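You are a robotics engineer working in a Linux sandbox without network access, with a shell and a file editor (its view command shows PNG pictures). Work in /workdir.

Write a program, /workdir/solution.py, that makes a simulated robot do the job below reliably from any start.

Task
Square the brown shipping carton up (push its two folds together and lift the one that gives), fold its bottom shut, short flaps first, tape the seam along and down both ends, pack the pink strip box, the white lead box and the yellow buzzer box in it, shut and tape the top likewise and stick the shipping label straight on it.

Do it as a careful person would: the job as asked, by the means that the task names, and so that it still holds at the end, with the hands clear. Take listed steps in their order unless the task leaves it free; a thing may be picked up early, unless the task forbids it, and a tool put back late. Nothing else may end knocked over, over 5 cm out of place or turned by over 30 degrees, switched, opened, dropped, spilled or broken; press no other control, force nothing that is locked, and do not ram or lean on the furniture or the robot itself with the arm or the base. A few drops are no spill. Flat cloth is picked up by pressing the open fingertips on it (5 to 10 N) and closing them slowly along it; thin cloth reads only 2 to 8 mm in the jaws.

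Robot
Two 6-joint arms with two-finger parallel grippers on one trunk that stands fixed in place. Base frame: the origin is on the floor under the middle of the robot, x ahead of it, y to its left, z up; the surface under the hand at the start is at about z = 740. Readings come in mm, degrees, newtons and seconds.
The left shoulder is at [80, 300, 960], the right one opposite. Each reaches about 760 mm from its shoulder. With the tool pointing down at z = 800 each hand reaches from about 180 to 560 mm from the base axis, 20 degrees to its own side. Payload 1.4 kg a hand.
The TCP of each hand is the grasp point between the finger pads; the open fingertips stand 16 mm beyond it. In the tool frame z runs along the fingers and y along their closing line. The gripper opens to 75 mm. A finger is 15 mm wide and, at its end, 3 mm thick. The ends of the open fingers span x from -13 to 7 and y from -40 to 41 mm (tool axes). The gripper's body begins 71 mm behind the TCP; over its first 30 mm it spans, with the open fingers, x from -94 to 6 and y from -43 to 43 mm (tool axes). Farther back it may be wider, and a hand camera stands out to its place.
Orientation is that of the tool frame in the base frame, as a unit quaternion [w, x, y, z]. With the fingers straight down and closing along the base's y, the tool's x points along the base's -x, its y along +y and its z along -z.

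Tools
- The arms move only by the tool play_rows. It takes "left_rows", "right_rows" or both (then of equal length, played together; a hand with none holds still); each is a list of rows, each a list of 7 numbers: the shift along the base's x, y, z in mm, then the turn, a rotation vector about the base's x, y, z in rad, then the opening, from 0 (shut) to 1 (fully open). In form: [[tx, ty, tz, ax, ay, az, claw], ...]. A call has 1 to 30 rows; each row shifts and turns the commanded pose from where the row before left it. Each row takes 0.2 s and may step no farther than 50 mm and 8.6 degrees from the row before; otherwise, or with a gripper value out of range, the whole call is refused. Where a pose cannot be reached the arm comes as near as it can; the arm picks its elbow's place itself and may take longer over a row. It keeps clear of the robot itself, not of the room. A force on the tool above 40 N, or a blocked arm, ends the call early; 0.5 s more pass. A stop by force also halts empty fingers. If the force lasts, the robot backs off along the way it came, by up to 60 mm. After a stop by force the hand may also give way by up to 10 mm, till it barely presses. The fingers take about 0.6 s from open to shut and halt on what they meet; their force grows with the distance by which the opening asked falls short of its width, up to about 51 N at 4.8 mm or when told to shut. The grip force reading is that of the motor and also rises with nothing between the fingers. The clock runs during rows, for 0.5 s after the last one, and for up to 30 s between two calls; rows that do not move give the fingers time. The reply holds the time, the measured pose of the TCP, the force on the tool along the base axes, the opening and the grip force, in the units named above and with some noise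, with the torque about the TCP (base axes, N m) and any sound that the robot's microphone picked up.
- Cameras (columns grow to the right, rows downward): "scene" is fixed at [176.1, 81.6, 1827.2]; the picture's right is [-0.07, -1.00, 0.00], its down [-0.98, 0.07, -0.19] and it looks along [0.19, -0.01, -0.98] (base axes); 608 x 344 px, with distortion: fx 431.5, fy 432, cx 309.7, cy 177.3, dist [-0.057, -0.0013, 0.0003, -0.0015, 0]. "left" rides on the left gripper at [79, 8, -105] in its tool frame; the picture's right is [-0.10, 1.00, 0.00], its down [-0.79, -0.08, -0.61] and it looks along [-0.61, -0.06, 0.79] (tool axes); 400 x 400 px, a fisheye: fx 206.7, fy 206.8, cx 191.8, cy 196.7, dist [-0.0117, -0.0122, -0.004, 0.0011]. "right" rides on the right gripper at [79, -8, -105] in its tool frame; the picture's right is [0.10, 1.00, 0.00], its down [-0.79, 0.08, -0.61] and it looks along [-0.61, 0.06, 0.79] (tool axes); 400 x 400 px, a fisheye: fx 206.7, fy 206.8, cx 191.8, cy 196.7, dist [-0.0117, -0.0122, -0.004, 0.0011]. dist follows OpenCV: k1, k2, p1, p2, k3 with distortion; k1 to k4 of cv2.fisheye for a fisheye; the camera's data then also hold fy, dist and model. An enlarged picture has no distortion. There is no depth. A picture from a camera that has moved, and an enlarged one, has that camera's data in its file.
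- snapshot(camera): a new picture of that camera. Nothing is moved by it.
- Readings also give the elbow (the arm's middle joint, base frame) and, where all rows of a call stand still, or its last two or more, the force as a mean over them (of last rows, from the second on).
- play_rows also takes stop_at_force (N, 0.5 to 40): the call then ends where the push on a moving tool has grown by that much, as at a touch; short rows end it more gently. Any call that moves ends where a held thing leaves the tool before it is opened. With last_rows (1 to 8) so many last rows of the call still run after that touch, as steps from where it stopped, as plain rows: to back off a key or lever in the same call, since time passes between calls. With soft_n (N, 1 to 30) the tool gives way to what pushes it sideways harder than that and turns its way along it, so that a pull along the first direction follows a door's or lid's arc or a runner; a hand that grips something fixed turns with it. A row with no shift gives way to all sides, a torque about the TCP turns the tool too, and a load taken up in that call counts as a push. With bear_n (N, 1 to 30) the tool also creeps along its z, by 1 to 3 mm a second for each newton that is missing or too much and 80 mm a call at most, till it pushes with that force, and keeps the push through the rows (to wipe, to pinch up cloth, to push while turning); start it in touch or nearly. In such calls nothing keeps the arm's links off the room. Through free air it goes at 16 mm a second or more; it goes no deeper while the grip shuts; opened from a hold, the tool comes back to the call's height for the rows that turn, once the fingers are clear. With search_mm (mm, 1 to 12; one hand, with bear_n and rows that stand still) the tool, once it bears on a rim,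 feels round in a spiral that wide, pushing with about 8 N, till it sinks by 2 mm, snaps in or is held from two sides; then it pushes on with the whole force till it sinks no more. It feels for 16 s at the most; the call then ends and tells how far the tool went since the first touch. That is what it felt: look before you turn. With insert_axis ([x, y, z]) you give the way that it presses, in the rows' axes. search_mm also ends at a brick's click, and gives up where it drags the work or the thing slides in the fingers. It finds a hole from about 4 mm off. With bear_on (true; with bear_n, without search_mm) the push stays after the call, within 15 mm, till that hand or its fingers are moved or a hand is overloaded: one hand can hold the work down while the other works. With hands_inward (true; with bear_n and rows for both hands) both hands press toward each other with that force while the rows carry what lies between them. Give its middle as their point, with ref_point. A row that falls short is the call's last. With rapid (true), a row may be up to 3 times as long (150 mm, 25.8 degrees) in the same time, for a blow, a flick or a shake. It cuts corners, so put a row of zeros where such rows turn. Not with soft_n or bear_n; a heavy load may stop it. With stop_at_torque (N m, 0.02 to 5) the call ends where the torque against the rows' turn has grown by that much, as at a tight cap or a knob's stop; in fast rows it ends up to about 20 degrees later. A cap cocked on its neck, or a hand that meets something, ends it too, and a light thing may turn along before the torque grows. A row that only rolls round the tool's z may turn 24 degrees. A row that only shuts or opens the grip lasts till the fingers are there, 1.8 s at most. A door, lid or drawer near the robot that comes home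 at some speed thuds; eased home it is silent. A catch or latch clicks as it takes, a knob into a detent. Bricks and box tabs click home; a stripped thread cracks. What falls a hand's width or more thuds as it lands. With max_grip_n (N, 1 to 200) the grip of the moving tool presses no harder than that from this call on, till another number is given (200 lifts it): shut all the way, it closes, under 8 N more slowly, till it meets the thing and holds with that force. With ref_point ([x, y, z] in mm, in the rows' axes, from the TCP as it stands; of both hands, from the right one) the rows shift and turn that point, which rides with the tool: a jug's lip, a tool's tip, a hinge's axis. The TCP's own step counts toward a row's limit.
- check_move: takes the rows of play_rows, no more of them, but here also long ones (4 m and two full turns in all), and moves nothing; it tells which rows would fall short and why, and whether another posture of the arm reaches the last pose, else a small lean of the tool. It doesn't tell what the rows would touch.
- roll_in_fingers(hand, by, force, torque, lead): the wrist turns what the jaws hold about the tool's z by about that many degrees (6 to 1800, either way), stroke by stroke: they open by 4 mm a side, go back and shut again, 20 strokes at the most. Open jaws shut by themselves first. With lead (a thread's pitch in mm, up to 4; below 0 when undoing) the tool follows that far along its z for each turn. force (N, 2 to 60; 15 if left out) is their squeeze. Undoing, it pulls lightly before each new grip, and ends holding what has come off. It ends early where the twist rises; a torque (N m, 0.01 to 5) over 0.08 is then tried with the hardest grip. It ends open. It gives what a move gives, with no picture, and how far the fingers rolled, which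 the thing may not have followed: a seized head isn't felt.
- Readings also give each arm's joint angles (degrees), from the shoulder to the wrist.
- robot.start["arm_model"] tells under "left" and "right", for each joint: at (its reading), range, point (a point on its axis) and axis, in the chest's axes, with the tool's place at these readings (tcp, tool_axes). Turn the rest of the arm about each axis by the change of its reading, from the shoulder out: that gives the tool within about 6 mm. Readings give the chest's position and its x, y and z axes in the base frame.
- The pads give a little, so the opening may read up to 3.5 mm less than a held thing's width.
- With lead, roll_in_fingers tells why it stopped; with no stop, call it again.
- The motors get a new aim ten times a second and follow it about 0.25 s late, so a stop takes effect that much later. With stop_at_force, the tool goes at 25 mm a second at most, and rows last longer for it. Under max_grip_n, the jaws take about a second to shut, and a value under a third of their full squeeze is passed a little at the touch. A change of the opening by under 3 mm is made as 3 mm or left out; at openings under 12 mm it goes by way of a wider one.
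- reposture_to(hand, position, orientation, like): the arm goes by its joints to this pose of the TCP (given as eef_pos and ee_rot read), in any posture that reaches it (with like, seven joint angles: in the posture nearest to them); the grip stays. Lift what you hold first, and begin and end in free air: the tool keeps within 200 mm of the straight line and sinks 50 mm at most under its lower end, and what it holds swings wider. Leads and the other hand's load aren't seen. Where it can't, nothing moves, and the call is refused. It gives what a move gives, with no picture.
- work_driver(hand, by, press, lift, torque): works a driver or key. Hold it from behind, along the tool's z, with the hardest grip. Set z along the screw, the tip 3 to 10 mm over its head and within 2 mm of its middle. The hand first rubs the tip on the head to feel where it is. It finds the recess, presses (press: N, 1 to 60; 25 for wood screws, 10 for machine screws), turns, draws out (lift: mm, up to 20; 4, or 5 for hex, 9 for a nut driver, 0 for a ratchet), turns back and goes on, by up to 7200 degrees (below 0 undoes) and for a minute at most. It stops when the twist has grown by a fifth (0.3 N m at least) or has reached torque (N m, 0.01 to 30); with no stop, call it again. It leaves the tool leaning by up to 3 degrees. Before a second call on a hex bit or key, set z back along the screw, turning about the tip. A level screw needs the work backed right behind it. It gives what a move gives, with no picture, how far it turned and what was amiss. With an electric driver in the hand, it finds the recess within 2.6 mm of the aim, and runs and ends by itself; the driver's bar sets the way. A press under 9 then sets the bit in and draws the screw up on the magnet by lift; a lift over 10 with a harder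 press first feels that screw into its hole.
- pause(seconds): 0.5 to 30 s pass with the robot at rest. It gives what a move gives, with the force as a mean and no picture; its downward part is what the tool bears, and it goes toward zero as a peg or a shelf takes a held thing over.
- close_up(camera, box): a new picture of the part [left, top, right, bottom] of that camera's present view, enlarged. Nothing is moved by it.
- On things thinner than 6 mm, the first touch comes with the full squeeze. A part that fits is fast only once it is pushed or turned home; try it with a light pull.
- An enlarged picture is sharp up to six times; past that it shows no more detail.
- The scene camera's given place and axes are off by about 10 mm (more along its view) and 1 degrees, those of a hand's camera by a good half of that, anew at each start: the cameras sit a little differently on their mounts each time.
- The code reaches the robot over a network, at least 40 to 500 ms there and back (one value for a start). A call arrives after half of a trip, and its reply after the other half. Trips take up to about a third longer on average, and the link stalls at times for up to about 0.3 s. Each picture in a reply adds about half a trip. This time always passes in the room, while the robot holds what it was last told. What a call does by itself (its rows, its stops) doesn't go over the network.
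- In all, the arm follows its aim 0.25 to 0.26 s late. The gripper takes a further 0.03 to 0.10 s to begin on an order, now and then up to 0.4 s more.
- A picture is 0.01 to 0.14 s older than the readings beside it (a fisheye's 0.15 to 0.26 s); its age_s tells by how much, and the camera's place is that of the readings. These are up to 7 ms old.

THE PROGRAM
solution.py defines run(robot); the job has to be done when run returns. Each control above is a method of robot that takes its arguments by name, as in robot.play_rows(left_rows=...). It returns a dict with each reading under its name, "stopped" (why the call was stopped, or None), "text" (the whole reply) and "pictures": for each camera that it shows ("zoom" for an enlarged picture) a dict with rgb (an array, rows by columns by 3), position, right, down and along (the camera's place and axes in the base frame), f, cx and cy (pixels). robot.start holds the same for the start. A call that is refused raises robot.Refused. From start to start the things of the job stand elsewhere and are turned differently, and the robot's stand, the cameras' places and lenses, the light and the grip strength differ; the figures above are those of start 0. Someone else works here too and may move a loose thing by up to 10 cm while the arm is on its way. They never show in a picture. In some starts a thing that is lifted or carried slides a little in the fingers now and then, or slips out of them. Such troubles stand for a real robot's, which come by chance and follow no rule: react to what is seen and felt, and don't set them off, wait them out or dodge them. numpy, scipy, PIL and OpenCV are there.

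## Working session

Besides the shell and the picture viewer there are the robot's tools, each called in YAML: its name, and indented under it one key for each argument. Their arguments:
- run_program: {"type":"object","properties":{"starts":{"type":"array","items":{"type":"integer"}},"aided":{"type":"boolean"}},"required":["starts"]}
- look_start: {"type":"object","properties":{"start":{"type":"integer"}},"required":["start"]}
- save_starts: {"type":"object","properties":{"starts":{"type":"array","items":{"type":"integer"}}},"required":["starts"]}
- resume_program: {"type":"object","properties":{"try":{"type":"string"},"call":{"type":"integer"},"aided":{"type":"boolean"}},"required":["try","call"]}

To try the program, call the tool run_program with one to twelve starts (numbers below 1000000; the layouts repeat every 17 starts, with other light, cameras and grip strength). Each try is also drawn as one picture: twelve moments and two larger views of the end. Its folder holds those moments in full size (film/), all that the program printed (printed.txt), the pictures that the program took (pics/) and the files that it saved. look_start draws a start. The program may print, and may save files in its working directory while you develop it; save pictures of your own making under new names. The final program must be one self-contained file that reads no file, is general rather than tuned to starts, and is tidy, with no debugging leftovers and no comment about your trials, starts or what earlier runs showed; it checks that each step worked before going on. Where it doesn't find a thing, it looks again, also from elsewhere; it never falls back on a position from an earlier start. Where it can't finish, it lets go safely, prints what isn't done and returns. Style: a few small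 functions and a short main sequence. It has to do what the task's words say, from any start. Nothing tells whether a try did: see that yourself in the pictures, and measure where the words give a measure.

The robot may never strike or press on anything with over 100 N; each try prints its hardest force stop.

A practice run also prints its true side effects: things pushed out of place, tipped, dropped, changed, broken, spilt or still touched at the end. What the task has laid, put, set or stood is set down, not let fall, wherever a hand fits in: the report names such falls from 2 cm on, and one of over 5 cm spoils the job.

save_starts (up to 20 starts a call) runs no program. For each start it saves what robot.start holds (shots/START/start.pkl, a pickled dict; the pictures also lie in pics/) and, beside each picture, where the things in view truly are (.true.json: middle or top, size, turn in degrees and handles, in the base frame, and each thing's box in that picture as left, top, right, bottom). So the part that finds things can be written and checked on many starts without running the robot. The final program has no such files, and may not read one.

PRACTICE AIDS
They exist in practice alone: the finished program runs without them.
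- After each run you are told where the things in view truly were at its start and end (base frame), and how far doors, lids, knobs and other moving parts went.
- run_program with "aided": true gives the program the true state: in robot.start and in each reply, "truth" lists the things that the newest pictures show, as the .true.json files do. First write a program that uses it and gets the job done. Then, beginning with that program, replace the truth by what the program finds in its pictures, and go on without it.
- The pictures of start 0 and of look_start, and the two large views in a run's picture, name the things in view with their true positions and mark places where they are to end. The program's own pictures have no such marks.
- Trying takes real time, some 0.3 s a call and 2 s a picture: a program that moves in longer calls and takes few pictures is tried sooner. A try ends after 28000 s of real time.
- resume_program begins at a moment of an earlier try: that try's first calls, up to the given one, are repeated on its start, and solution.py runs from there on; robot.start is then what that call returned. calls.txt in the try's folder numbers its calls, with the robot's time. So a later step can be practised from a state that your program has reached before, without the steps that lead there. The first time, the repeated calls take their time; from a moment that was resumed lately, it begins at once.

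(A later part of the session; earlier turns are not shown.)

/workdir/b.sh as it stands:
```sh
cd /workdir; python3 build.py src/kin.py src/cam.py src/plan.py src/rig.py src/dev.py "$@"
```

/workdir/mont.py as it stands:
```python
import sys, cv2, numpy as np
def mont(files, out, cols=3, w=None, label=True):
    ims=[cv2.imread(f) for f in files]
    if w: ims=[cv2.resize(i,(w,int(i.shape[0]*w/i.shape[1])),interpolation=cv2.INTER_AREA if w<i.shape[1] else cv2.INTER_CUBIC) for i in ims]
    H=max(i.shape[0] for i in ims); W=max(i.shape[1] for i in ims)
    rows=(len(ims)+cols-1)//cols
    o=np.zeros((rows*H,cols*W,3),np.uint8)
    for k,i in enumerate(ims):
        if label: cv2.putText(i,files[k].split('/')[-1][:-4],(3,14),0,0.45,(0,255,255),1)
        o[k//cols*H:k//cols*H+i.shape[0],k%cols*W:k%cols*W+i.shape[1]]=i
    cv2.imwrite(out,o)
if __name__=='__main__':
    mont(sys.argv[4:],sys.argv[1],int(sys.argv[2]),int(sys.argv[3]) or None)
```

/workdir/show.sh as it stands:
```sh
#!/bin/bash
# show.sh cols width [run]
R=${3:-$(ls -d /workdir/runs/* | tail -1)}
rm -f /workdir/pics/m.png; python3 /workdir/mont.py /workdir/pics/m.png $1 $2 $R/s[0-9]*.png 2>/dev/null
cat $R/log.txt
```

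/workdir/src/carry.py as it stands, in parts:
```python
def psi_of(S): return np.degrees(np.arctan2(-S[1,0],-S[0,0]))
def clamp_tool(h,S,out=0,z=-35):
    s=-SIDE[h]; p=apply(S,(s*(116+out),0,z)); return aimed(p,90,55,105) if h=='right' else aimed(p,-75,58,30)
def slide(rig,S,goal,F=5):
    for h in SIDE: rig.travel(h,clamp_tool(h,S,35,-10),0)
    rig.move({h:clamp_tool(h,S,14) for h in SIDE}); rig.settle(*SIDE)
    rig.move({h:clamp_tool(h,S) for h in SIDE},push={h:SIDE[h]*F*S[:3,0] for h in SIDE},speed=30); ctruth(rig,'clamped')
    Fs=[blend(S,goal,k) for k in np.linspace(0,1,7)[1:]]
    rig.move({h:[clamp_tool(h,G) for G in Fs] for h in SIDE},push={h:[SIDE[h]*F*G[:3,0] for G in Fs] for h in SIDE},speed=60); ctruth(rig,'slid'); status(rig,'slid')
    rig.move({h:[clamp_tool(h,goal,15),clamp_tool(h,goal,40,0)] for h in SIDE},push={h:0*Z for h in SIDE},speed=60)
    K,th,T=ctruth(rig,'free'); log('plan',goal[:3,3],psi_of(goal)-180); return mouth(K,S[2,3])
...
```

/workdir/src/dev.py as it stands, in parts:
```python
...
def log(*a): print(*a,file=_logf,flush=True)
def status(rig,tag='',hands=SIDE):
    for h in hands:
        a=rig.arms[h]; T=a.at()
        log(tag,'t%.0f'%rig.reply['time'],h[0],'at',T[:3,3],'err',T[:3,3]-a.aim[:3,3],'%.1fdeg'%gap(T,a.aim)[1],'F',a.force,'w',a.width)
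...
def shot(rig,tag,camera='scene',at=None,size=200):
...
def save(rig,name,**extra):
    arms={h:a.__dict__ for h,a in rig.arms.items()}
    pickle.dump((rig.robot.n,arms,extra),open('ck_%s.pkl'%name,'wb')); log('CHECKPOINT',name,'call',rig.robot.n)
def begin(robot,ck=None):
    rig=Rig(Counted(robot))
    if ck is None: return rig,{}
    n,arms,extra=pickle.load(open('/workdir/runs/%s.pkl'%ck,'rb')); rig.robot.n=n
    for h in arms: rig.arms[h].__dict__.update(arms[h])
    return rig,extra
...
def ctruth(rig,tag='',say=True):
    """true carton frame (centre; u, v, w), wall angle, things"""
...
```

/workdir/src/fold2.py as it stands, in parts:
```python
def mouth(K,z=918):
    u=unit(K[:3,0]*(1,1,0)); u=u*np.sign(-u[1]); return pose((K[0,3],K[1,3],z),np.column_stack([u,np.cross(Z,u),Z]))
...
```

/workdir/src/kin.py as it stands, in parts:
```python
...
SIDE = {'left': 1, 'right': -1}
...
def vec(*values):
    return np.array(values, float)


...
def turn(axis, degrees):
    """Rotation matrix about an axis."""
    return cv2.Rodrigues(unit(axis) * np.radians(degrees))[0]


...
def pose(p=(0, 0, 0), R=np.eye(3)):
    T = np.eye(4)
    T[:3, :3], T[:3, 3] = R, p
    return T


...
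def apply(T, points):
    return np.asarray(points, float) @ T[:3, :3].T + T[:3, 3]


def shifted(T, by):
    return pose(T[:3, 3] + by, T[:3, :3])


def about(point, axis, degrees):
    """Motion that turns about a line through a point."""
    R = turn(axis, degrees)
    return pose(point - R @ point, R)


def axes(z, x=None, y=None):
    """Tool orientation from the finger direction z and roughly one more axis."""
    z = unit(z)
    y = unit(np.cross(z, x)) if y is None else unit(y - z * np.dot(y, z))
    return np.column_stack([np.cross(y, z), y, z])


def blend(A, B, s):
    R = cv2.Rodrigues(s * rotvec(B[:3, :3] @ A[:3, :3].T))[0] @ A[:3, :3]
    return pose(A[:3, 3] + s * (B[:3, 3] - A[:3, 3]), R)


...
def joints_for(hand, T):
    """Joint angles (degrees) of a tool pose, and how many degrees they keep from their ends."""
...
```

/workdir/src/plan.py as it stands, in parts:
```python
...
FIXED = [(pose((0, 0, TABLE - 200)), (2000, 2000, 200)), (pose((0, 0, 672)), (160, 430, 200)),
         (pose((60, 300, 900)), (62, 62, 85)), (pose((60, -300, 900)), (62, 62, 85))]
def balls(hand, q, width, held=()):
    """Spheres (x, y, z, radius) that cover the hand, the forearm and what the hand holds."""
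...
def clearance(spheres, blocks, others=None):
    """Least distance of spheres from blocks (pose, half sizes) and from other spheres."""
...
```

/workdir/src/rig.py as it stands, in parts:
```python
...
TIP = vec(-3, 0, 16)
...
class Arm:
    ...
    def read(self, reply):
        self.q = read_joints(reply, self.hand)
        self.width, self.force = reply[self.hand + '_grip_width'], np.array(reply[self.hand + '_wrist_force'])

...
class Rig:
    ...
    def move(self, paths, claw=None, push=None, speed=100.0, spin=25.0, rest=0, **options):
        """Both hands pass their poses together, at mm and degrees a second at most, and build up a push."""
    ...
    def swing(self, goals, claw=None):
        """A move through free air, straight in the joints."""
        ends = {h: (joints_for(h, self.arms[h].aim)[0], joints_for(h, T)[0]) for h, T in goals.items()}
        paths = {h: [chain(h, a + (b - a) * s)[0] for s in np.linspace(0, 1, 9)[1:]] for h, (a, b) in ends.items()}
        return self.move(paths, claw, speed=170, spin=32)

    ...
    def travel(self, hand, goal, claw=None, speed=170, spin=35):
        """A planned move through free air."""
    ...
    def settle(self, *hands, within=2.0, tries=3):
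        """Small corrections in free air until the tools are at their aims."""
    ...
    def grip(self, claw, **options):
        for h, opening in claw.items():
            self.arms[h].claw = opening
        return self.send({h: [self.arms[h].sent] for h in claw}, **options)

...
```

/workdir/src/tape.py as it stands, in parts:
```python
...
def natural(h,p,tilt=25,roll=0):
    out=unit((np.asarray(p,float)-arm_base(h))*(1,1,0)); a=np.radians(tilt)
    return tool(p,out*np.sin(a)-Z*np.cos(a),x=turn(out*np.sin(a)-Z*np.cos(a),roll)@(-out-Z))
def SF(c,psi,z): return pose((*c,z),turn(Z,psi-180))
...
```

resume_program:
  try: "086_start0"
  call: 322
  aided: true

```text
start 0: the program ran to its end; ended at 462 s after 58 calls; force stops 0; side effects: none; picture: runs/087_start0/film.png
truly, at the start (base frame, mm): pink strip box middle [420.0, 270.0, 758.0], turned 171.0 degrees; brown shipping carton inside top [348.0, 84.0, 818.0], turned -87.0 degrees; white lead box middle [317.0, 406.0, 759.0], turned -175.0 degrees; yellow buzzer box middle [477.0, 471.0, 757.0], turned 65.0 degrees; shipping label middle [613.0, -229.0, 815.0], turned -101.0 degrees; brown shipping carton back bottom flap middle [311.0, -68.0, 751.0], turned to 0.0 degrees (shut 90.0, open 0.0); brown shipping carton front bottom flap middle [303.0, 81.0, 742.0], turned to 0.0 degrees (shut 90.0, open 0.0); brown shipping carton left bottom flap middle [306.0, 117.0, 748.0], turned to 0.0 degrees (shut 90.0, open 0.0); brown shipping carton back wall middle [400.0, -64.0, 751.0], turned to 178.0 degrees (shut 90.0, open 0.0); brown shipping carton left wall middle [390.0, 121.0, 748.0], turned to 2.0 degrees (shut 90.0, open 0.0); brown shipping carton back top flap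 middle [489.0, -59.0, 751.0], turned to 0.0 degrees (shut 90.0, open 0.0); brown shipping carton front top flap middle [481.0, 91.0, 742.0], turned to 0.0 degrees (shut 90.0, open 0.0); brown shipping carton left top flap middle [475.0, 126.0, 748.0], turned to 0.0 degrees (shut 90.0, open 0.0)
truly, at the end (base frame, mm): brown shipping carton middle [358.0, -2.0, 866.0], turned -72.0 degrees; pink strip box middle [420.0, 270.0, 758.0], turned 171.0 degrees; brown shipping carton inside top [431.0, 21.0, 911.0], turned -72.0 degrees; white lead box middle [317.0, 406.0, 759.0], turned -175.0 degrees; yellow buzzer box middle [477.0, 471.0, 757.0], turned 65.0 degrees; shipping label middle [613.0, -229.0, 815.0], turned -101.0 degrees; brown shipping carton left wall middle [398.0, 124.0, 866.0], turned to 87.4 degrees (shut 90.0, open 0.0); brown shipping carton right wall middle [466.0, -89.0, 866.0], turned to 87.4 degrees (shut 90.0, open 0.0); brown shipping carton left bottom flap middle [408.0, 87.0, 913.0], turned to 89.8 degrees (shut 90.0, open 0.0); brown shipping carton right bottom flap middle [456.0, -52.0, 913.0], turned to 89.8 degrees (shut 90.0, open 0.0); brown shipping carton left top flap middle [398.0, 124.0, 782.0], turned to 1.3 degrees (shut 90.0, open 0.0); brown shipping carton right top flap middle [466.0, -88.0, 782.0], turned to 0.8 degrees (shut 90.0, open 0.0); brown shipping carton front bottom flap middle [394.0, 9.0, 917.0], turned to 90.1 degrees (shut 90.0, open 0.0); brown shipping carton back bottom flap middle [470.0, 26.0, 917.0], turned to 89.9 degrees (shut 90.0, open 0.0); brown shipping carton back wall middle [506.0, 38.0, 866.0], turned to 92.6 degrees (shut 90.0, open 0.0); brown shipping carton front top flap middle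 [358.0, -2.0, 778.0], turned to 0.5 degrees (shut 90.0, open 0.0)
truly, parts that move: brown shipping carton back bottom flap turns from 90 (shut) to 0 (open) degrees: 0 at the start, 0 to 90.3 on the way, 89.9 at the end; brown shipping carton front bottom flap turns from 90 (shut) to 0 (open) degrees: 0 at the start, 0 to 90.3 on the way, 90.1 at the end; brown shipping carton left bottom flap turns from 90 (shut) to 0 (open) degrees: 0 at the start, 0 to 90 on the way, 89.8 at the end; brown shipping carton back wall turns from 90 (shut) to 0 (open) degrees: 178 at the start, 92.6 to 178 on the way, 92.6 at the end; brown shipping carton left wall turns from 90 (shut) to 0 (open) degrees: 2 at the start, 2 to 87.4 on the way, 87.4 at the end; brown shipping carton back top flap turns from 90 (shut) to 0 (open) degrees: 0 at the start, -2.2 to 1.6 on the way, 1 at the end; brown shipping carton front top flap turns from 90 (shut) to 0 (open) degrees: 0 at the start, 0 to 10.9 on the way, 0.5 at the end; brown shipping carton left top flap turns from 90 (shut) to 0 (open) degrees: 0 at the start, -1.2 to 1.8 on the way, 1.3 at the end
```

```bash
cd /workdir; ./show.sh 2 550 | sed 's/array//g;s/th=87 bB=90//'
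```

```text
     fB=90 lB=90 lT=1 rB=90 | c [413.2  -8.  866.3] yaw -86.7 uz 0.00 v [ 0.  0. -1.] 
TEST -90 30 9
   clamped  fB=90 lB=90 lT=1 rB=90 | c [418.6  -3.  866.3] yaw -83.0 uz -0.00 v [ 0.  0. -1.] 
   dz 12  fB=90 lB=90 lT=1 rB=90 | c [418.6  -3.  866.3] yaw -83.0 uz -0.00 v [ 0.  0. -1.] 
       [(([-113.6,    0.2,   17.5]), ([-0.5,  7.7, -3.6])), (([109.5,  -1.2,  19.8]), ([ 1.1, -8.3, -1.7]))]
   dz 30  fB=90 lB=90 lT=1 rB=90 | c [418.6  -3.  866.3] yaw -83.0 uz -0.00 v [ 0.  0. -1.] 
       [(([-113.1,    2. ,   34.8]), ([-0.6,  8.5, -2.3])), (([109.8,  -2.9,  36.5]), ([ 0.3, -8.3, -2.4]))]
   dz 0  fB=90 lB=90 lT=1 rB=90 | c [418.8  -3.  866.3] yaw -82.9 uz -0.00 v [ 0.  0. -1.] 
       [(([-113.1,   -3.6,    4.4]), ([-0.3,  9.7,  0.8])), (([109.9,  -5.1,   8.5]), ([ 1. , -9. ,  1.1]))]
     fB=90 lB=90 lT=1 rB=90 | c [418.6  -3.  866.3] yaw -83.0 uz -0.00 v [ 0.  0. -1.] 
TEST -90 30 17
   clamped  fB=90 lB=90 lT=1 rB=90 | c [424.    3.  867.4] yaw -79.1 uz -0.01 v [-0.    0.01 -1.  ] 
   dz 12  fB=90 lB=90 lT=1 rB=90 | c [424.    3.1 867.5] yaw -79.1 uz -0.01 v [ 0.    0.01 -1.  ] 
       [(([-113.5,    1. ,   19. ]), ([-2.4, 17.2, -2.6])), (([108.1,  -1.4,  17.7]), ([  2. , -16.1,  -2.6]))]
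   dz 30  fB=90 lB=90 lT=1 rB=90 | c [424.    3.  866.3] yaw -79.2 uz -0.00 v [-0.  0. -1.] 
       [(([-113.6,   -1.4,   35.6]), ([-3.3, 16.1, -3.5])), (([108.1,  -0.2,  35.2]), ([  1.8, -16. ,  -2.9]))]
   dz 0  fB=90 lB=90 lT=1 rB=90 | c [424.    3.  866.3] yaw -79.2 uz -0.00 v [-0.  0. -1.] 
       [(([-113.7,   -4.2,    6.8]), ([-1.9, 18.2,  2.5])), (([108.1,   0.5,   9.5]), ([  1.8, -17. ,   2. ]))]
     fB=90 lB=90 lT=1 rB=90 | c [423.8   3.5 866.3] yaw -78.8 uz 0.00 v [-0. -0. -1.] 
TEST -90 17 10
UNREACHABLE right [ 456.2 -160.5  873.1] (([  -0.5,   53.1,   72.3,   88.1,   69.5, -125.3]), np.float64(-7.323906034668624))
UNREACHABLE right [ 454.2 -150.2  873.1] (([   0.9,   51.6,   74.6,   84.1,   70.2, -121.9]), np.float64(-3.893547266882109))
   clamped  fB=90 lB=90 lT=1 rB=90 | c [420.2   9.  867.1] yaw -76.5 uz -0.00 v [-0.01 -0.   -1.  ] 
   dz 12  fB=90 lB=90 lT=1 rB=90 | c [422.6   9.  876.3] yaw -76.0 uz 0.00 v [ 0.05  0.01 -1.  ] 
       [(([-112.1,   -6.1,   18.2]), ([-4.1,  7.6, -2.2])), (([106.9,  -1.9,  10.9]), ([ 5.2, -7.6, -4. ]))]
   dz 30  fB=90 lB=90 lT=1 rB=90 | c [422.7   9.  893.6] yaw -76.1 uz -0.01 v [ 0.04  0.02 -1.  ] 
       [(([-111.9,   -5.3,   37.2]), ([-2.9,  6.5, -2.5])), (([106.8,  -0.9,  27.4]), ([ 2.4, -7.2, -2.9]))]
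   dz 0  fB=90 fT=11 lB=90 lT=1 rB=90 | c [425.8   8.3 873.4] yaw -76.8 uz 0.00 v [ 0.14  0.03 -0.99] 
       [(([-110.5,   -2.4,   19.2]), ([-3.7, 13. ,  7.7])), (([108. ,  -1.2,  14.7]), ([ 2. , -9.7,  4.1]))]
UNREACHABLE right [ 454.3 -150.7  873.1] (([   0.8,   51.7,   74.5,   84.3,   70.2, -122.1]), np.float64(-4.06311668846574))
     bT=1 fB=90 lB=90 lT=1 rB=90 | c [428.7   9.8 866.3] yaw -76.1 uz 0.00 v [ 0.  0. -1.] 
TEST -90 45 10
   clamped  fB=90 lB=90 lT=1 rB=90 | c [432.   18.3 866.3] yaw -72.2 uz -0.00 v [ 0.  0. -1.] 
   dz 12  fB=90 lB=90 lT=1 rB=90 | c [432.   18.3 866.3] yaw -72.3 uz -0.00 v [-0.  0. -1.] 
       [(([-116.2,   -1. ,   14.6]), ([-4.3, 10.6, -2.3])), (([106.2,  -0.6,  13.6]), ([  1.7, -10.1,  -2.5]))]
   dz 30  fB=90 lB=90 lT=1 rB=90 | c [432.   18.3 866.3] yaw -72.3 uz -0.00 v [-0.  0. -1.] 
       [(([-116.5,   -0.2,   31.7]), ([-3. , 10.8, -3.5])), (([106.2,  -0.8,  31.8]), ([  2.6, -10. ,  -1.3]))]
   dz 0  fB=90 lB=90 lT=1 rB=90 | c [432.   18.3 866.3] yaw -72.3 uz -0.00 v [ 0.  0. -1.] 
       [(([-116.4,   -1.6,    3.3]), ([-1.9, 10.9,  2. ])), (([106.2,  -2.1,   8.2]), ([ 2.4, -9.1,  1.6]))]
```

```bash
cd /workdir; cat > src/e36.py <<'E'
def level(K): S=mouth(K); S[2,3]=K[2,3]; return S
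def ft(h,K,beta,roll,out=0,p=(0,5)):
    s=-SIDE[h]; b=np.radians(beta); R=turn(X,-80)@axes((-s*np.cos(b),np.sin(b),0),x=Y)@turn(Z,roll*s); return K@pose(vec(s*(116+out),*p)-R@TIP,R)
def run(robot):
    rig,ex=begin(robot,'086_start0/ck_upright'); L,R=rig.arms['left'],rig.arms['right']
    for beta,roll,F,claw in ((35,180,7,.8),(40,135,7,0),(22,90,7,0),(35,90,7,0),(45,180,7,0)):
        K,th,T=ctruth(rig,say=False); A=level(K); A[:3,:3]=SF((0,0),90,0)[:3,:3]; t=lambda h,G,o=0:ft(h,G,beta,roll,o); log('TEST',beta,roll,F,[joints_for(h,t(h,A)) for h in SIDE])
        rig.swing({h:t(h,A,45) for h in SIDE},{h:claw for h in SIDE}); rig.move({h:t(h,A,14) for h in SIDE}); rig.settle(*SIDE)
        rig.move({h:t(h,A) for h in SIDE},push={h:SIDE[h]*F*A[:3,0] for h in SIDE},speed=30)
        for dz in (20,0):
            rig.move({h:t(h,shifted(A,dz*Z)) for h in SIDE},speed=30); K,th,T=ctruth(rig,'dz %d'%dz)
        rig.move({h:t(h,A,45) for h in SIDE},push={h:0*Z for h in SIDE},speed=40)
E
sed -i 's/roll\*s)/roll*s)/' src/e36.py; python3 - <<'E'
import sys; sys.path.insert(0,'/workdir'); from t9 import *
def ft(h,K,beta,roll,out=0,p=(0,5)):
    s=-SIDE[h]; b=np.radians(beta); R=turn(X,-80)@axes((-s*np.cos(b),np.sin(b),0),x=Y)@turn(Z,roll*s); return K@pose(vec(s*(116+out),*p)-R@TIP,R)
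for r in (0,90,135,180,-135,-90): print(r,[joints_for(h,ft(h,SF((413,-8),90,866),35,r))[0].round(0) for h in SIDE])
E
```

```text
0 [array([-11.,  16., 121.,  18., -52.,  72.]), array([  9.,  16., 120.,  22.,  53., -76.])]
90 [array([ -6.,  28., 110.,  23., -53., -11.]), array([  4.,  29., 109.,  27.,  54.,   7.])]
135 [array([ -4.,  31., 113.,  21., -54., -52.]), array([  2.,  31., 112.,  25.,  55.,  48.])]
180 [array([ -3.,  28., 121.,  16., -54., -95.]), array([  1.,  29., 120.,  21.,  55.,  91.])]
-135 [array([  -5.,   23.,  129.,   12.,  -54., -143.]), array([  2.,  23., 128.,  16.,  55., 138.])]
-90 [array([ -8.,  16., 133.,  10., -53., 166.]), array([   5.,   16.,  132.,   15.,   54., -171.])]
```

```bash
cd /workdir; ./b.sh src/fold2.py src/fold3.py src/gun.py src/tape.py src/carry.py src/e36.py
```

```text
(no output)
```

resume_program:
  try: "086_start0"
  call: 322
  aided: true

```text
start 0: the program ran to its end; ended at 474 s after 56 calls; force stops 0; side effects: none; picture: runs/088_start0/film.png
truly, at the start (base frame, mm): pink strip box middle [420.0, 270.0, 758.0], turned 171.0 degrees; brown shipping carton inside top [348.0, 84.0, 818.0], turned -87.0 degrees; white lead box middle [317.0, 406.0, 759.0], turned -175.0 degrees; yellow buzzer box middle [477.0, 471.0, 757.0], turned 65.0 degrees; shipping label middle [613.0, -229.0, 815.0], turned -101.0 degrees; brown shipping carton back bottom flap middle [311.0, -68.0, 751.0], turned to 0.0 degrees (shut 90.0, open 0.0); brown shipping carton front bottom flap middle [303.0, 81.0, 742.0], turned to 0.0 degrees (shut 90.0, open 0.0); brown shipping carton left bottom flap middle [306.0, 117.0, 748.0], turned to 0.0 degrees (shut 90.0, open 0.0); brown shipping carton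 back wall middle [400.0, -64.0, 751.0], turned to 178.0 degrees (shut 90.0, open 0.0); brown shipping carton left wall middle [390.0, 121.0, 748.0], turned to 2.0 degrees (shut 90.0, open 0.0); brown shipping carton back top flap middle [489.0, -59.0, 751.0], turned to 0.0 degrees (shut 90.0, open 0.0); brown shipping carton front top flap middle [481.0, 91.0, 742.0], turned to 0.0 degrees (shut 90.0, open 0.0); brown shipping carton left top flap middle [475.0, 126.0, 748.0], turned to 0.0 degrees (shut 90.0, open 0.0)
truly, at the end (base frame, mm): brown shipping carton middle [340.0, 6.0, 866.0], turned -83.0 degrees; pink strip box middle [420.0, 270.0, 758.0], turned 171.0 degrees; brown shipping carton inside top [416.0, 16.0, 911.0], turned -83.0 degrees; white lead box middle [317.0, 406.0, 759.0], turned -175.0 degrees; yellow buzzer box middle [477.0, 471.0, 757.0], turned 65.0 degrees; shipping label middle [613.0, -229.0, 815.0], turned -101.0 degrees; brown shipping carton right wall middle [430.0, -98.0, 866.0], turned to 87.4 degrees (shut 90.0, open 0.0); brown shipping carton left wall middle [403.0, 124.0, 866.0], turned to 87.4 degrees (shut 90.0, open 0.0); brown shipping carton left bottom flap middle [406.0, 86.0, 913.0], turned to 89.8 degrees (shut 90.0, open 0.0); brown shipping carton right bottom flap middle [427.0, -60.0, 913.0], turned to 89.8 degrees (shut 90.0, open 0.0); brown shipping carton right top flap middle [430.0, -98.0, 782.0], turned to 0.8 degrees (shut 90.0, open 0.0); brown shipping carton left top flap middle [403.0, 123.0, 782.0], turned to 1.3 degrees (shut 90.0, open 0.0); brown shipping carton front bottom flap middle [378.0, 11.0, 917.0], turned to 90.1 degrees (shut 90.0, open 0.0); brown shipping carton back bottom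 flap middle [455.0, 14.0, 917.0], turned to 90.0 degrees (shut 90.0, open 0.0); brown shipping carton back wall middle [493.0, 19.0, 866.0], turned to 92.6 degrees (shut 90.0, open 0.0); brown shipping carton front top flap middle [341.0, 7.0, 778.0], turned to 0.9 degrees (shut 90.0, open 0.0)
truly, parts that move: brown shipping carton back bottom flap turns from 90 (shut) to 0 (open) degrees: 0 at the start, 0 to 90.1 on the way, 90 at the end; brown shipping carton front bottom flap turns from 90 (shut) to 0 (open) degrees: 0 at the start, 0 to 90.2 on the way, 90.1 at the end; brown shipping carton left bottom flap turns from 90 (shut) to 0 (open) degrees: 0 at the start, 0 to 89.9 on the way, 89.8 at the end; brown shipping carton back wall turns from 90 (shut) to 0 (open) degrees: 178 at the start, 92.6 to 178 on the way, 92.6 at the end; brown shipping carton left wall turns from 90 (shut) to 0 (open) degrees: 2 at the start, 2 to 87.4 on the way, 87.4 at the end; brown shipping carton back top flap turns from 90 (shut) to 0 (open) degrees: 0 at the start, 0 to 1 on the way, 1 at the end; brown shipping carton front top flap turns from 90 (shut) to 0 (open) degrees: 0 at the start, 0 to 0.9 on the way, 0.9 at the end; brown shipping carton left top flap turns from 90 (shut) to 0 (open) degrees: 0 at the start, 0 to 1.4 on the way, 1.3 at the end
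```

```bash
cd /workdir; ./show.sh 2 550 | sed 's/array//g;s/th=87 bB=90//' | cut -c1-110
```

```text
TEST 35 180 7 [(([ -3.2,  28.4, 120.7,  16.5, -54.3, -95.4]), np.float64(22.565950516241955)), (([  0.5,  28.9
   dz 20  fB=90 lB=90 lT=1 rB=90 | c [414.   -4.5 866.3] yaw -86.4 uz 0.00 v [-0. -0. -1.] 
   dz 0  fB=90 lB=90 lT=1 rB=90 | c [414.   -4.5 866.3] yaw -86.4 uz 0.00 v [-0. -0. -1.] 
TEST 40 135 7 [(([ -4.7,  28.4, 112.1,  24.1, -49. , -52.1]), np.float64(39.038850597952504)), (([  3.3,  28.6
   dz 20  fB=90 lB=90 lT=1 rB=90 | c [423.5   0.8 868.2] yaw -81.4 uz -0.02 v [-0.    0.02 -1.  ] 
   dz 0  fB=90 lB=90 lT=1 rB=90 | c [423.3   0.5 866.3] yaw -81.5 uz 0.00 v [-0. -0. -1.] 
TEST 22 90 7 [(([ -2.1,  35.9, 106.2,  22.8, -67.5,  -5.5]), np.float64(20.461232981365967)), (([  2.3,  35.9,
   dz 20  fB=90 lB=90 lT=1 rB=90 | c [421.1   4.5 866.3] yaw -84.8 uz -0.00 v [-0.  0. -1.] 
   dz 0  fB=90 lB=90 lT=1 rB=90 | c [421.    4.5 866.3] yaw -84.8 uz -0.00 v [-0. -0. -1.] 
TEST 35 90 7 [(([ -4.5,  30. , 106.5,  27.4, -54. ,  -7.5]), np.float64(34.01930450412382)), (([  5.8,  29.8, 
   dz 20  fB=90 lB=90 lT=1 rB=90 | c [421.4   8.5 876.5] yaw -85.2 uz -0.02 v [-0.03  0.02 -1.  ] 
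   dz 0  fB=90 lB=90 lT=1 rB=90 | c [418.5   8.5 866.3] yaw -85.0 uz 0.00 v [ 0. -0. -1.] 
TEST 45 180 7 [(([ -3. ,  24.4, 118.3,  24.4, -44.4, -94.1]), np.float64(23.922396776143344)), (([  5.8,  24.2
   dz 20  fB=90 lB=90 lT=1 rB=90 | c [416.5  12.  866.3] yaw -83.0 uz -0.00 v [-0.  0. -1.] 
   dz 0  fB=90 lB=90 lT=1 rB=90 | c [416.5  12.  866.3] yaw -83.0 uz -0.00 v [ 0.  0. -1.] 
```

```bash
cd /workdir; cat > t13.py <<'E'
from t9 import *
def flip_tool(h,K,ph,out=0,p=(0,0),beta=30):
    s=-SIDE[h]; b=np.radians(beta); R=turn(X,ph)@axes((-s*np.cos(b),np.sin(b),0),x=Y); return K@pose(vec(s*(116+out),*p)-R@TIP,R)
for c0,c1 in (((400,0),(420,0)),((430,0),(400,0)),((460,0),(400,0)),((460,0),(440,0)),((440,-30),(420,-30))):
  for beta in (11,14,17):
    o=[]
    for ph in (-25,-35,-45):
      m=[];cl=[]
      for a,z in ((0,866),(0,881),(15,905),(30,905),(45,905),(60,890),(75,865),(90,837),(90,819)):
        G=blend(SF(c0,90,z),SF(c1,90,z),a/90)@pose(R=turn(X,-a))
        for h in SIDE:
          for out in ((0,30) if z in (866,819) else (0,)):
            q,mm=joints_for(h,flip_tool(h,G,ph,out,(-30,8),beta)); m.append(mm); cl.append(clearance(balls(h,q,55),FIXED))
      o.append((ph,int(min(m)),int(np.argmin(m)),int(min(cl))))
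    print(c0,c1,beta,o)
E
python3 t13.py; cat src/e16.py src/e17.py | head -40; grep -l stand0 src/e*.py
```

```text
(400, 0) (420, 0) 11 [(-25, 5, 1, 31), (-35, 0, 21, 35), (-45, -11, 21, 40)]
(400, 0) (420, 0) 14 [(-25, 5, 0, 38), (-35, 0, 21, 41), (-45, -10, 21, 45)]
(400, 0) (420, 0) 17 [(-25, 5, 0, 44), (-35, 1, 19, 47), (-45, -10, 21, 50)]
(430, 0) (400, 0) 11 [(-25, 5, 1, 31), (-35, 2, 21, 35), (-45, -6, 21, 40)]
(430, 0) (400, 0) 14 [(-25, 9, 1, 38), (-35, 4, 21, 41), (-45, -5, 21, 45)]
(430, 0) (400, 0) 17 [(-25, 11, 0, 44), (-35, 5, 21, 47), (-45, -5, 21, 50)]
(460, 0) (400, 0) 11 [(-25, 6, 1, 31), (-35, 2, 21, 35), (-45, -6, 21, 40)]
(460, 0) (400, 0) 14 [(-25, 9, 1, 38), (-35, 4, 21, 41), (-45, -5, 21, 45)]
(460, 0) (400, 0) 17 [(-25, 13, 1, 44), (-35, 5, 21, 47), (-45, -5, 21, 50)]
(460, 0) (440, 0) 11 [(-25, 6, 1, 31), (-35, -5, 21, 35), (-45, -16, 21, 40)]
(460, 0) (440, 0) 14 [(-25, 8, 21, 38), (-35, -3, 21, 41), (-45, -16, 21, 45)]
(460, 0) (440, 0) 17 [(-25, 10, 21, 44), (-35, -3, 21, 47), (-45, -16, 19, 50)]
(440, -30) (420, -30) 11 [(-25, -31, 3, 31), (-35, -29, 3, 35), (-45, -26, 3, 40)]
(440, -30) (420, -30) 14 [(-25, -4, 3, 38), (-35, -10, 21, 41), (-45, -19, 21, 45)]
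(440, -30) (420, -30) 17 [(-25, 2, 21, 44), (-35, -8, 21, 47), (-45, -18, 21, 50)]
def run(robot):
    rig,ex=begin(robot); rng=np.random.default_rng(2); out=[]
    for h in ('right','left'):
        o='left' if h=='right' else 'right'
        rig.swing({o:chain(o,vec(50*SIDE[o],0,95,80,0,0))[0],h:chain(h,vec(-20*SIDE[h],10,95,70,0,0))[0]}); q0=joints_for(h,rig.arms[h].sent)[0]; n=0
        while n<450:
            q=rng.uniform(JOINT_LOW+3,JOINT_HIGH-3); q[0]=rng.uniform(-85,50)*SIDE[h]
            T=chain(h,q)[0]; P=apply(T,HAND_PTS)
            if not(T[2,2]<0.1 and 745<T[2,3]<1080 and 90<P[:,0].min()<230 and P[:,2].min()>735 and T[0,3]>170): continue
            if np.abs(joints_for(h,T)[0]-q).max()>1: continue
            c=float(rng.integers(2)); prev=rig.arms[h].sent; rows=[]
            for s in np.linspace(0,1,7)[1:]:
                B=chain(h,q0+s*(q-q0))[0]; rows.append(np.r_[B[:3,3]-prev[:3,3],rotvec(B[:3,:3]@prev[:3,:3].T),c].tolist()); prev=B
            try: out.append((h,q,c,robot.check_move(**{h+'_rows':rows})['text'])); n+=1
            except robot.Refused as e: pass
    pickle.dump(out,open('chk.pkl','wb')); log(len(out))
def run(robot):
    rig,ex=begin(robot,'047_start0/ck_held'); L,R=rig.arms['left'],rig.arms['right']; S,th=ex['S'],ex['th']
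    lt=lambda p:end_tool(S,-1,p,48,38); u=S[:3,0]
    def wall(t,d=100,o=10,h=-20):
        t=np.radians(t); return (-110-d*np.cos(t)-o*np.sin(t),75-d*np.sin(t)+o*np.cos(t),h)
    rig.travel('left',lt(wall(th,o=60,h=40)),1)
    rig.move({'left':lt(wall(th,o=35))}); rig.settle('left'); now=th
    for top in (104,125,150):
        rig.move({'left':[lt(wall(t)) for t in np.linspace(now,top,8)]},push={'left':[3*u]*8},speed=50); ctruth(rig,'pushed %d'%top); status(rig,'wall')
        shot(rig,'p%d'%top,at=(380,0,900),size=200)
        now=40
        rig.move({'left':[lt(wall(t,o=20)) for t in np.linspace(top,now,8)]},push={'left':0*u},speed=50); ctruth(rig,'released')
        rig.robot.pause(seconds=5); ctruth(rig,'later')
src/e14.py
src/e15.py
```

```bash
cd /workdir; python3 - <<'E'
s=open('src/carry.py').read()
a=s.index('def slide(')
s=s[:a]+'''def level(K): S=mouth(K); S[2,3]=K[2,3]; return S
def slide(rig,S,goal,F=7,th=90):
    skew=pose(R=turn(Z,th-90)); S=S@skew; goal=goal@skew
    a,b=np.linalg.solve(np.column_stack([S[:2,0],goal[:2,0]]),goal[:2,3]-S[:2,3]); log('slide',a,b)
    for h in SIDE: rig.travel(h,clamp_tool(h,S,35,-10),0)
    rig.move({h:clamp_tool(h,S,14) for h in SIDE}); rig.settle(*SIDE)
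    rig.move({h:clamp_tool(h,S) for h in SIDE},push={h:SIDE[h]*F*S[:3,0] for h in SIDE},speed=30); ctruth(rig,'clamped')
    A,B=shifted(S,a*S[:3,0]),shifted(goal,-b*goal[:3,0]); Fs=[blend(A,B,k) for k in np.linspace(0,1,7)]+[goal]
    rig.move({h:[clamp_tool(h,G) for G in Fs] for h in SIDE},push={h:[SIDE[h]*F*G[:3,0] for G in Fs] for h in SIDE},speed=60); ctruth(rig,'slid'); status(rig,'slid')
    rig.move({h:[clamp_tool(h,goal,15),clamp_tool(h,goal,40,0)] for h in SIDE},push={h:0*Z for h in SIDE},speed=60)
    K,th,T=ctruth(rig,'free'); log('plan',goal[:3,3],psi_of(goal)-180); return mouth(K,S[2,3])
def flip_tool(h,K,ph,out=0,p=(0,0),beta=14):
    s=-SIDE[h]; b=np.radians(beta); R=turn(X,ph)@axes((-s*np.cos(b),np.sin(b),0),x=Y); return K@pose(vec(s*(114+out),*p)-R@TIP,R)
def tip_over(rig,c,to,F=10,p=(-25,8)):
    A=SF(c,90,866.5); t=lambda h,G,o=0:flip_tool(h,G,-33,o,p)
    for h in SIDE: rig.travel(h,t(h,A,30),55/75)
    rig.move({h:t(h,A,12) for h in SIDE}); rig.settle(*SIDE)
    rig.move({h:t(h,A) for h in SIDE},push={h:SIDE[h]*F*A[:3,0] for h in SIDE},speed=30); ctruth(rig,'clamped'); status(rig,'clamped')
    B=SF(to,90,0); Ks=[]
    for a,z in ((0,882),(15,898),(30,903),(45,898),(60,880),(72,855),(80,835),(82,819)):
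        G=blend(A,B,a/82); G[2,3]=z; Ks.append(G@pose(R=turn(X,-a)))
    for part in (Ks[:4],Ks[4:7],Ks[7:]):
        rig.move({h:[t(h,G) for G in part] for h in SIDE},speed=60); ctruth(rig,'tipping'); log('plan',part[-1][:3,3])
    rig.move({h:[t(h,Ks[-1],12),shifted(t(h,Ks[-1],25),20*Z)] for h in SIDE},push={h:0*Z for h in SIDE},speed=60)
    return ctruth(rig,'free')
def stand_up(rig,K,S,g=28,b=38,up=-50):
    """K: lying frame, u to the right, v away from the robot."""
    L=rig.arms['left']; u,v=K[:3,0],K[:3,1]; edge=apply(K,(up,-127.5,77)); far=apply(K,(0,52.5,-79))
    gg,bb=np.radians([g,b]); f=v*np.cos(gg)-Z*np.sin(gg); n=v*np.sin(gg)+Z*np.cos(gg); Rt=axes(f*np.cos(bb)+u*np.sin(bb),x=-u)
    P=lambda tilt,off,deep=22:pose(apply(about(far,u,-tilt),edge)+f*deep+n*off,Rt)
    rig.travel('left',shifted(P(0,8,-30),-25*u),60/75); rig.settle('left')
    rig.move({'left':[shifted(P(0,10,0),-12*u),P(0,22)]},speed=50); rig.settle('left'); status(rig,'under',['left']); ctruth(rig,'under')
    rig.move({'left':P(1,11)},claw={'left':26/75},speed=60); ctruth(rig,'26')
    rig.move({'left':[P(8,6),P(16,2),P(24,0)]},claw={'left':0},speed=160); ctruth(rig,'0'); status(rig,'shut',['left'])
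    A=L.aim; Bq=S@pose((up,77,77-22+8),axes((np.sin(bb),0,-np.cos(bb)),x=-X))
    rig.move({'left':[shifted(blend(A,Bq,s),Z*40*np.sin(np.pi*s)) for s in np.linspace(0,1,7)[1:]]}); rig.settle('left'); ctruth(rig,'hang'); status(rig,'hang',['left'])
    rig.move({'left':shifted(Bq,-10*Z)},speed=30); rig.grip({'left':.7}); rig.move({'left':shifted(Bq,-50*Bq[:3,2])}); return ctruth(rig,'stood')
'''
open('src/carry.py','w').write(s)
E
cat > src/e35.py <<'E'
def run(robot):
    rig,ex=begin(robot,'085_start0/ck_taped'); L,R=rig.arms['left'],rig.arms['right']; rig.blocks['gun']=(ex['G'],(160,70,32))
    note0=note; globals()['note']=lambda rig,K,th,T:(note0(rig,K,th,T),rig.blocks.update(carton=(K@pose((0,38,0)),(114,91,79))))
    K,th,T=ctruth(rig); rig.move({'left':shifted(L.aim,40*Z)})
    S=slide(rig,mouth(K),SF((430,0),90+(90-th)/2,918),th=th); K,th,T=ctruth(rig); save(rig,'back')
    K,th,T=tip_over(rig,K[:2,3],(420,0)); shot(rig,'side',at=(380,0,850),size=220); save(rig,'side')
    if abs(K[2,1])>.2: return
    rig.travel('right',natural('right',(330,-300,900)))
    K,th,T=stand_up(rig,level(K),SF((385,-30),90,843)); shot(rig,'up',at=(380,0,850),size=220); save(rig,'upright',G=ex['G'])
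E
./b.sh src/fold2.py src/fold3.py src/gun.py src/tape.py src/carry.py src/e35.py
```

```text
(no output)
```

resume_program:
  try: "085_start0"
  call: 271
  aided: true

```text
start 0: the program ran to its end; ended at 428 s after 59 calls; force stops 0; side effects: none; picture: runs/089_start0/film.png
truly, at the start (base frame, mm): pink strip box middle [420.0, 270.0, 758.0], turned 171.0 degrees; brown shipping carton inside top [348.0, 84.0, 818.0], turned -87.0 degrees; white lead box middle [317.0, 406.0, 759.0], turned -175.0 degrees; yellow buzzer box middle [477.0, 471.0, 757.0], turned 65.0 degrees; shipping label middle [613.0, -229.0, 815.0], turned -101.0 degrees; brown shipping carton back bottom flap middle [311.0, -68.0, 751.0], turned to 0.0 degrees (shut 90.0, open 0.0); brown shipping carton front bottom flap middle [303.0, 81.0, 742.0], turned to 0.0 degrees (shut 90.0, open 0.0); brown shipping carton left bottom flap middle [306.0, 117.0, 748.0], turned to 0.0 degrees (shut 90.0, open 0.0); brown shipping carton back wall middle [400.0, -64.0, 751.0], turned to 178.0 degrees (shut 90.0, open 0.0); brown shipping carton left wall middle [390.0, 121.0, 748.0], turned to 2.0 degrees (shut 90.0, open 0.0); brown shipping carton back top flap middle [489.0, -59.0, 751.0], turned to 0.0 degrees (shut 90.0, open 0.0); brown shipping carton front top flap middle [481.0, 91.0, 742.0], turned to 0.0 degrees (shut 90.0, open 0.0); brown shipping carton left top flap middle [475.0, 126.0, 748.0], turned to 0.0 degrees (shut 90.0, open 0.0)
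truly, at the end (base frame, mm): brown shipping carton middle [455.0, -31.0, 792.0], turned -89.0 degrees; pink strip box middle [420.0, 270.0, 758.0], turned 171.0 degrees; brown shipping carton inside top [378.0, -33.0, 748.0], turned -89.0 degrees; white lead box middle [317.0, 406.0, 759.0], turned -175.0 degrees; yellow buzzer box middle [477.0, 471.0, 757.0], turned 65.0 degrees; shipping label middle [613.0, -229.0, 815.0], turned -101.0 degrees; brown shipping carton left top flap middle [376.0, 77.0, 877.0], turned to -1.1 degrees (shut 90.0, open 0.0); brown shipping carton front top flap middle [457.0, -31.0, 881.0], turned to -4.2 degrees (shut 90.0, open 0.0); brown shipping carton right top flap middle [380.0, -148.0, 877.0], turned to -0.0 degrees (shut 90.0, open 0.0); brown shipping carton left wall middle [376.0, 76.0, 792.0], turned to 87.4 degrees (shut 90.0, open 0.0); red tape gun middle [394.0, -400.0, 769.0], turned 60.0 degrees; brown shipping carton back top flap middle [302.0, -41.0, 881.0], turned to 1.2 degrees (shut 90.0, open 0.0); brown shipping carton right wall middle [380.0, -148.0, 792.0], turned to 87.4 degrees (shut 90.0, open 0.0); brown shipping carton left bottom flap middle [378.0, 38.0, 746.0], turned to 89.8 degrees (shut 90.0, open 0.0); brown shipping carton front bottom flap middle [416.0, -32.0, 742.0], turned to 90.2 degrees (shut 90.0, open 0.0); brown shipping carton back wall middle [301.0, -41.0, 792.0], turned to 92.6 degrees (shut 90.0, open 0.0)
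truly, parts that move: brown shipping carton back bottom flap turns from 90 (shut) to 0 (open) degrees: 0 at the start, 0 to 90.3 on the way, 90.1 at the end; brown shipping carton front bottom flap turns from 90 (shut) to 0 (open) degrees: 0 at the start, 0 to 90.3 on the way, 90.2 at the end; brown shipping carton left bottom flap turns from 90 (shut) to 0 (open) degrees: 0 at the start, 0 to 90 on the way, 89.8 at the end; brown shipping carton back wall turns from 90 (shut) to 0 (open) degrees: 178 at the start, 92.6 to 178 on the way, 92.6 at the end; brown shipping carton left wall turns from 90 (shut) to 0 (open) degrees: 2 at the start, 2 to 87.4 on the way, 87.4 at the end; brown shipping carton back top flap turns from 90 (shut) to 0 (open) degrees: 0 at the start, 0 to 1.6 on the way, 1.2 at the end; brown shipping carton front top flap turns from 90 (shut) to 0 (open) degrees: 0 at the start, -5.4 to 1.3 on the way, -4.2 at the end; brown shipping carton left top flap turns from 90 (shut) to 0 (open) degrees: 0 at the start, -1.2 to 0 on the way, -1.1 at the end
```

```bash
cd /workdir; ./show.sh 2 550 | sed 's/array//g;s/th=87 bB=90//'
```

```text
     bT=2 fB=90 lB=90 lT=-1 rB=90 | c [388.7 -79.6 866.4] yaw -32.8 uz 0.00 v [ 0. -0. -1.] 
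slide 47.676417199625035 -107.21687909672548
   clamped  fB=90 lB=90 lT=-1 rB=90 | c [382.7 -76.  866.3] yaw -32.4 uz -0.00 v [-0. -0. -1.] 
   slid  fB=90 lB=90 lT=-1 rB=90 | c [472.    3.  866.3] yaw -87.4 uz -0.00 v [-0.  0. -1.] 
slid t371 l at [429.9 127.1 886.1] err [-0.3 -3.7 -3.2] 0.3deg F [ 1.7  4.3 -2.4] w 0.0
slid t371 r at [ 418.  -124.8  889.1] err [-6.5  3.8 -3.7] 1.6deg F [ 5.  -7.5 -1.4] w 0.0
   free  fB=90 lB=90 lT=-1 rB=90 | c [472.3   3.5 866.3] yaw -87.1 uz 0.00 v [-0. -0. -1.] 
plan [430.   0. 918.] -91.3
     fB=90 lB=90 lT=-1 rB=90 | c [472.3   3.5 866.3] yaw -87.1 uz 0.00 v [-0. -0. -1.] 
CHECKPOINT back call 286
   clamped  fB=90 lB=90 lT=-1 rB=90 | c [472.    6.5 866.5] yaw -86.4 uz -0.00 v [-0.  0. -1.] 
clamped t385 l at [439.2 129.7 874.7] err [-7.3 -4.1 -0.3] 2.3deg F [-1.7 11.5  1.3] w 54.8
clamped t385 r at [ 443.9 -123.4  872.9] err [-2.6  3.4 -2.1] 0.9deg F [ 0.6 -9.4  1.3] w 54.8
   tipping  fB=90 lB=90 lT=-1 rB=90 | c [445.5   3.4 891.2] yaw -87.3 uz -0.00 v [-0.71 -0.03 -0.7 ] 
plan [443.6   1.6 898. ]
   tipping  fB=90 lB=90 lT=-1 rB=90 | c [422.3   1.9 831.3] yaw -87.2 uz 0.01 v [-0.99 -0.05 -0.14] 
plan [421.3   0.1 835. ]
   tipping  fB=90 lB=90 lT=-1 rB=90 | c [414.5   2.2 818.5] yaw -87.2 uz 0.00 v [-1.   -0.05 -0.  ] 
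plan [420.   0. 819.]
   free  fB=90 lB=90 lT=-1 rB=90 | c [417.    1.5 818.4] yaw -86.7 uz 0.00 v [-1.   -0.06 -0.  ] 
CHECKPOINT side call 304
under t416 l at [314.6  50.7 894.2] err [ -2.    4.8 -10.3] 2.0deg F [0.3 0.3 1.3] w 59.8
   under  bT=1 fB=90 lB=90 lT=-1 | c [417.    1.5 818.4] yaw -86.7 uz 0.00 v [-1.   -0.06 -0.  ] 
   26  bT=1 fB=90 fT=1 lB=90 lT=-1 | c [417.    1.5 818.5] yaw -86.7 uz 0.00 v [-1.   -0.06 -0.  ] 
   0  bT=1 fB=90 fT=-5 lB=90 lT=-1 | c [454.4   1.5 831.6] yaw -84.4 uz 0.00 v [-0.92 -0.09  0.37] 
shut t418 l at [387.4  49.8 947.3] err [2.2 0.1 2.5] 1.1deg F [-3.3  1.6  0.5] w 2.6
   hang th=87 bT=1 fB=90 lB=90 lT=-1 | c [376.5 -32.8 795.1] yaw -88.3 uz -0.02 v [-0.   -0.02  1.  ] 
hang t424 l at [460.7  19.9 905.5] err [-1.3 -0.1 -0.5] 0.5deg F [-0.7  0.2  2.1] w 2.6
   stood th=87 bT=1 fB=90 fT=-4 lB=90 lT=-1 | c [378.  -36.  792.3] yaw -88.9 uz -0.00 v [-0. -0.  1.] 
CHECKPOINT upright call 330
```

View /workdir/pics/m.png

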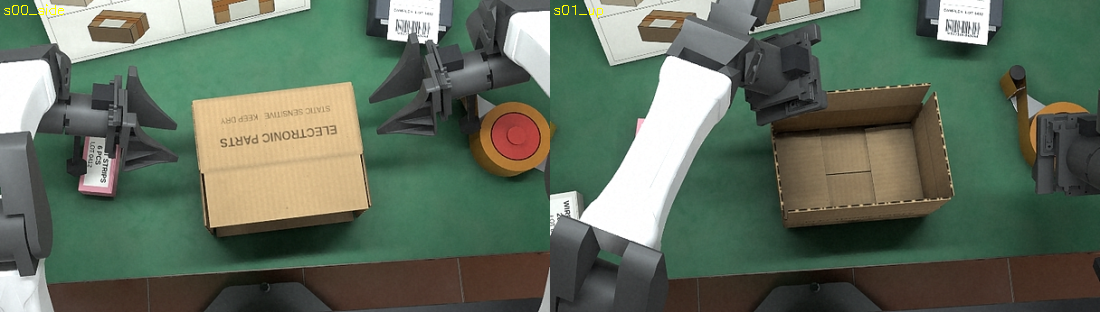

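```bash
cd /workdir; cat layouts.py | head -30; python3 - <<'E'
import json,glob,numpy as np
for k in range(17):
    T={}
    for f in glob.glob(f'/workdir/shots/{k}/**/*.true.json',recursive=True):
        d=json.load(open(f)); d=d if isinstance(d,list) else d.get('things',d)
        for t in d: T[t['name']]=t
    f=lambda n:(lambda t:'%4d,%4d,%4d'%(*(t.get('centre') or t.get('top'))[:2],t['yaw']) if t else '      -       ')(T.get(n))
    print('%2d'%k,'c',f('brown shipping carton inside'),'p',f('pink strip box'),'w',f('white lead box'),'y',f('yellow buzzer box'),'g',f('red tape gun'),'l',f('shipping label'))
E
python3 mont.py pics/m.png 4 400 shots/{1,2,3,4,5,6,7,8,9,10,11,12,13,14,15,16}/pics/*scene.png
```

```text
from lib import *
def layout(n):
    T={}
    for f in glob.glob('/workdir/shots/%d/pics/*.true.json'%n):
        for t in json.load(open(f))['things']: T[t['name']]=t
    return T
if __name__=='__main__':
  ims=[]; s=.27
  for n in range(17):
    T=layout(n); im=np.full((200,340,3),255,np.uint8); P=lambda p:(int(170-p[1]*s),int(225-p[0]*s))
    def rect(c,yaw,a0,a1,b0,b1,col):
        R=turn(Z,yaw); pts=[P(vec(*c[:2],0)+R@vec(a,b,0)) for a,b in ((a0,b0),(a1,b0),(a1,b1),(a0,b1))]; cv2.polylines(im,[np.array(pts)],True,col,1)
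    for x in (200,400,600): cv2.line(im,P((x,-700)),P((x,700)),(225,225,225))
    for y in (-300,0,300): cv2.line(im,P((0,y)),P((900,y)),(225,225,225))
    for k,t in T.items():
        if k.endswith('inside'): rect(t['top'],t['yaw'],-110,260,44.5-127.5,44.5+127.5,(0,90,160))
        elif 'carton' not in k and 'size' in t:
            l,w=t['size'][:2]; rect(t['centre'],t['yaw'],-l/2,l/2,-w/2,w/2,{'p':(200,0,255),'w':(90,90,90),'y':(0,190,190),'r':(0,0,255),'s':(255,0,0)}.get(k[0],(0,120,0)))
    cv2.putText(im,str(n),(3,14),0,.5,(0,0,0)); cv2.rectangle(im,(0,0),(339,199),(0,0,0)); ims.append(im)
  grid(ims,4)
 0 c  348,  84, -87 p  420, 270, 171 w  317, 406,-175 y  477, 471,  65 g       -        l  613,-229,-101
 1 c  370,  24, -85 p  407, 228, -69 w  398, 392,-108 y  522, 283, -89 g       -        l  536,-283, -85
 2 c  414, -21, -72 p  428, 278,  28 w  602, 291,  30 y  696,  48,   9 g       -        l  652,-299,-115
 3 c  432, -14, -68 p  478, 205,-170 w  465, 385,  92 y  602, 216, -68 g       -        l  712,-279, -95
 4 c  307, -36, -93 p  332, 260, -99 w  472, 308,  -8 y  512, 147, 146 g       -        l  500,-328, -99
 5 c  352,-106, -99 p  435,  65,   8 w  459, 279,  76 y  647, 211,-174 g       -        l  565,-440, -95
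 6 c       -        p  410, 195,  -4 w  444, 337, -58 y  650, 171, -48 g       -        l  605,-350, -90
 7 c  259,  68, -70 p  428, 331, -49 w  260, 283,-154 y  570, -63,-151 g  381,-492,   3 l  524,-335, -85
 8 c  451, -77,-121 p  443, 120, -47 w  483, 330,  63 y  647, 233,  43 g  483,-482,   0 l  688,-386, -82
 9 c  295, -24, -94 p  303, 176,  -9 w  240, 327,-108 y  400, 366,  80 g       -        l  544,-361, -96
10 c  401,  -2, -76 p  524, 225, -31 w  431, 377, -73 y  580, 341,-178 g  464,-455,  13 l  695,-282, -94
11 c  325,  -5, -90 p  435, 272,  74 w  253, 295,  25 y  550, 146,  58 g       -        l  505,-350, -90
12 c  368,   3, -93 p  338, 217, 178 w  453, 308,  11 y  617, 151, -45 g       -        l  605,-335, -83
13 c  217, -88, -80 p  332, 186,  36 w  229, 336, 129 y  455, 149, -12 g  323,-478,   3 l  543,-408, -66
14 c  320,-107, -83 p  557, -39,  89 w  389, 237,  34 y  328, 114,  42 g  479,-562,   4 l  594,-382,-115
15 c  311,  31,-122 p  366, 252, 144 w  220, 367,-120 y  423, 382,  95 g       -        l  460,-293, -90
16 c  403,-188,-177 p  240, 113,  -9 w  399, 237,   1 y  512, 153,  44 g  344,-576,  10 l  455,-450, -90
```

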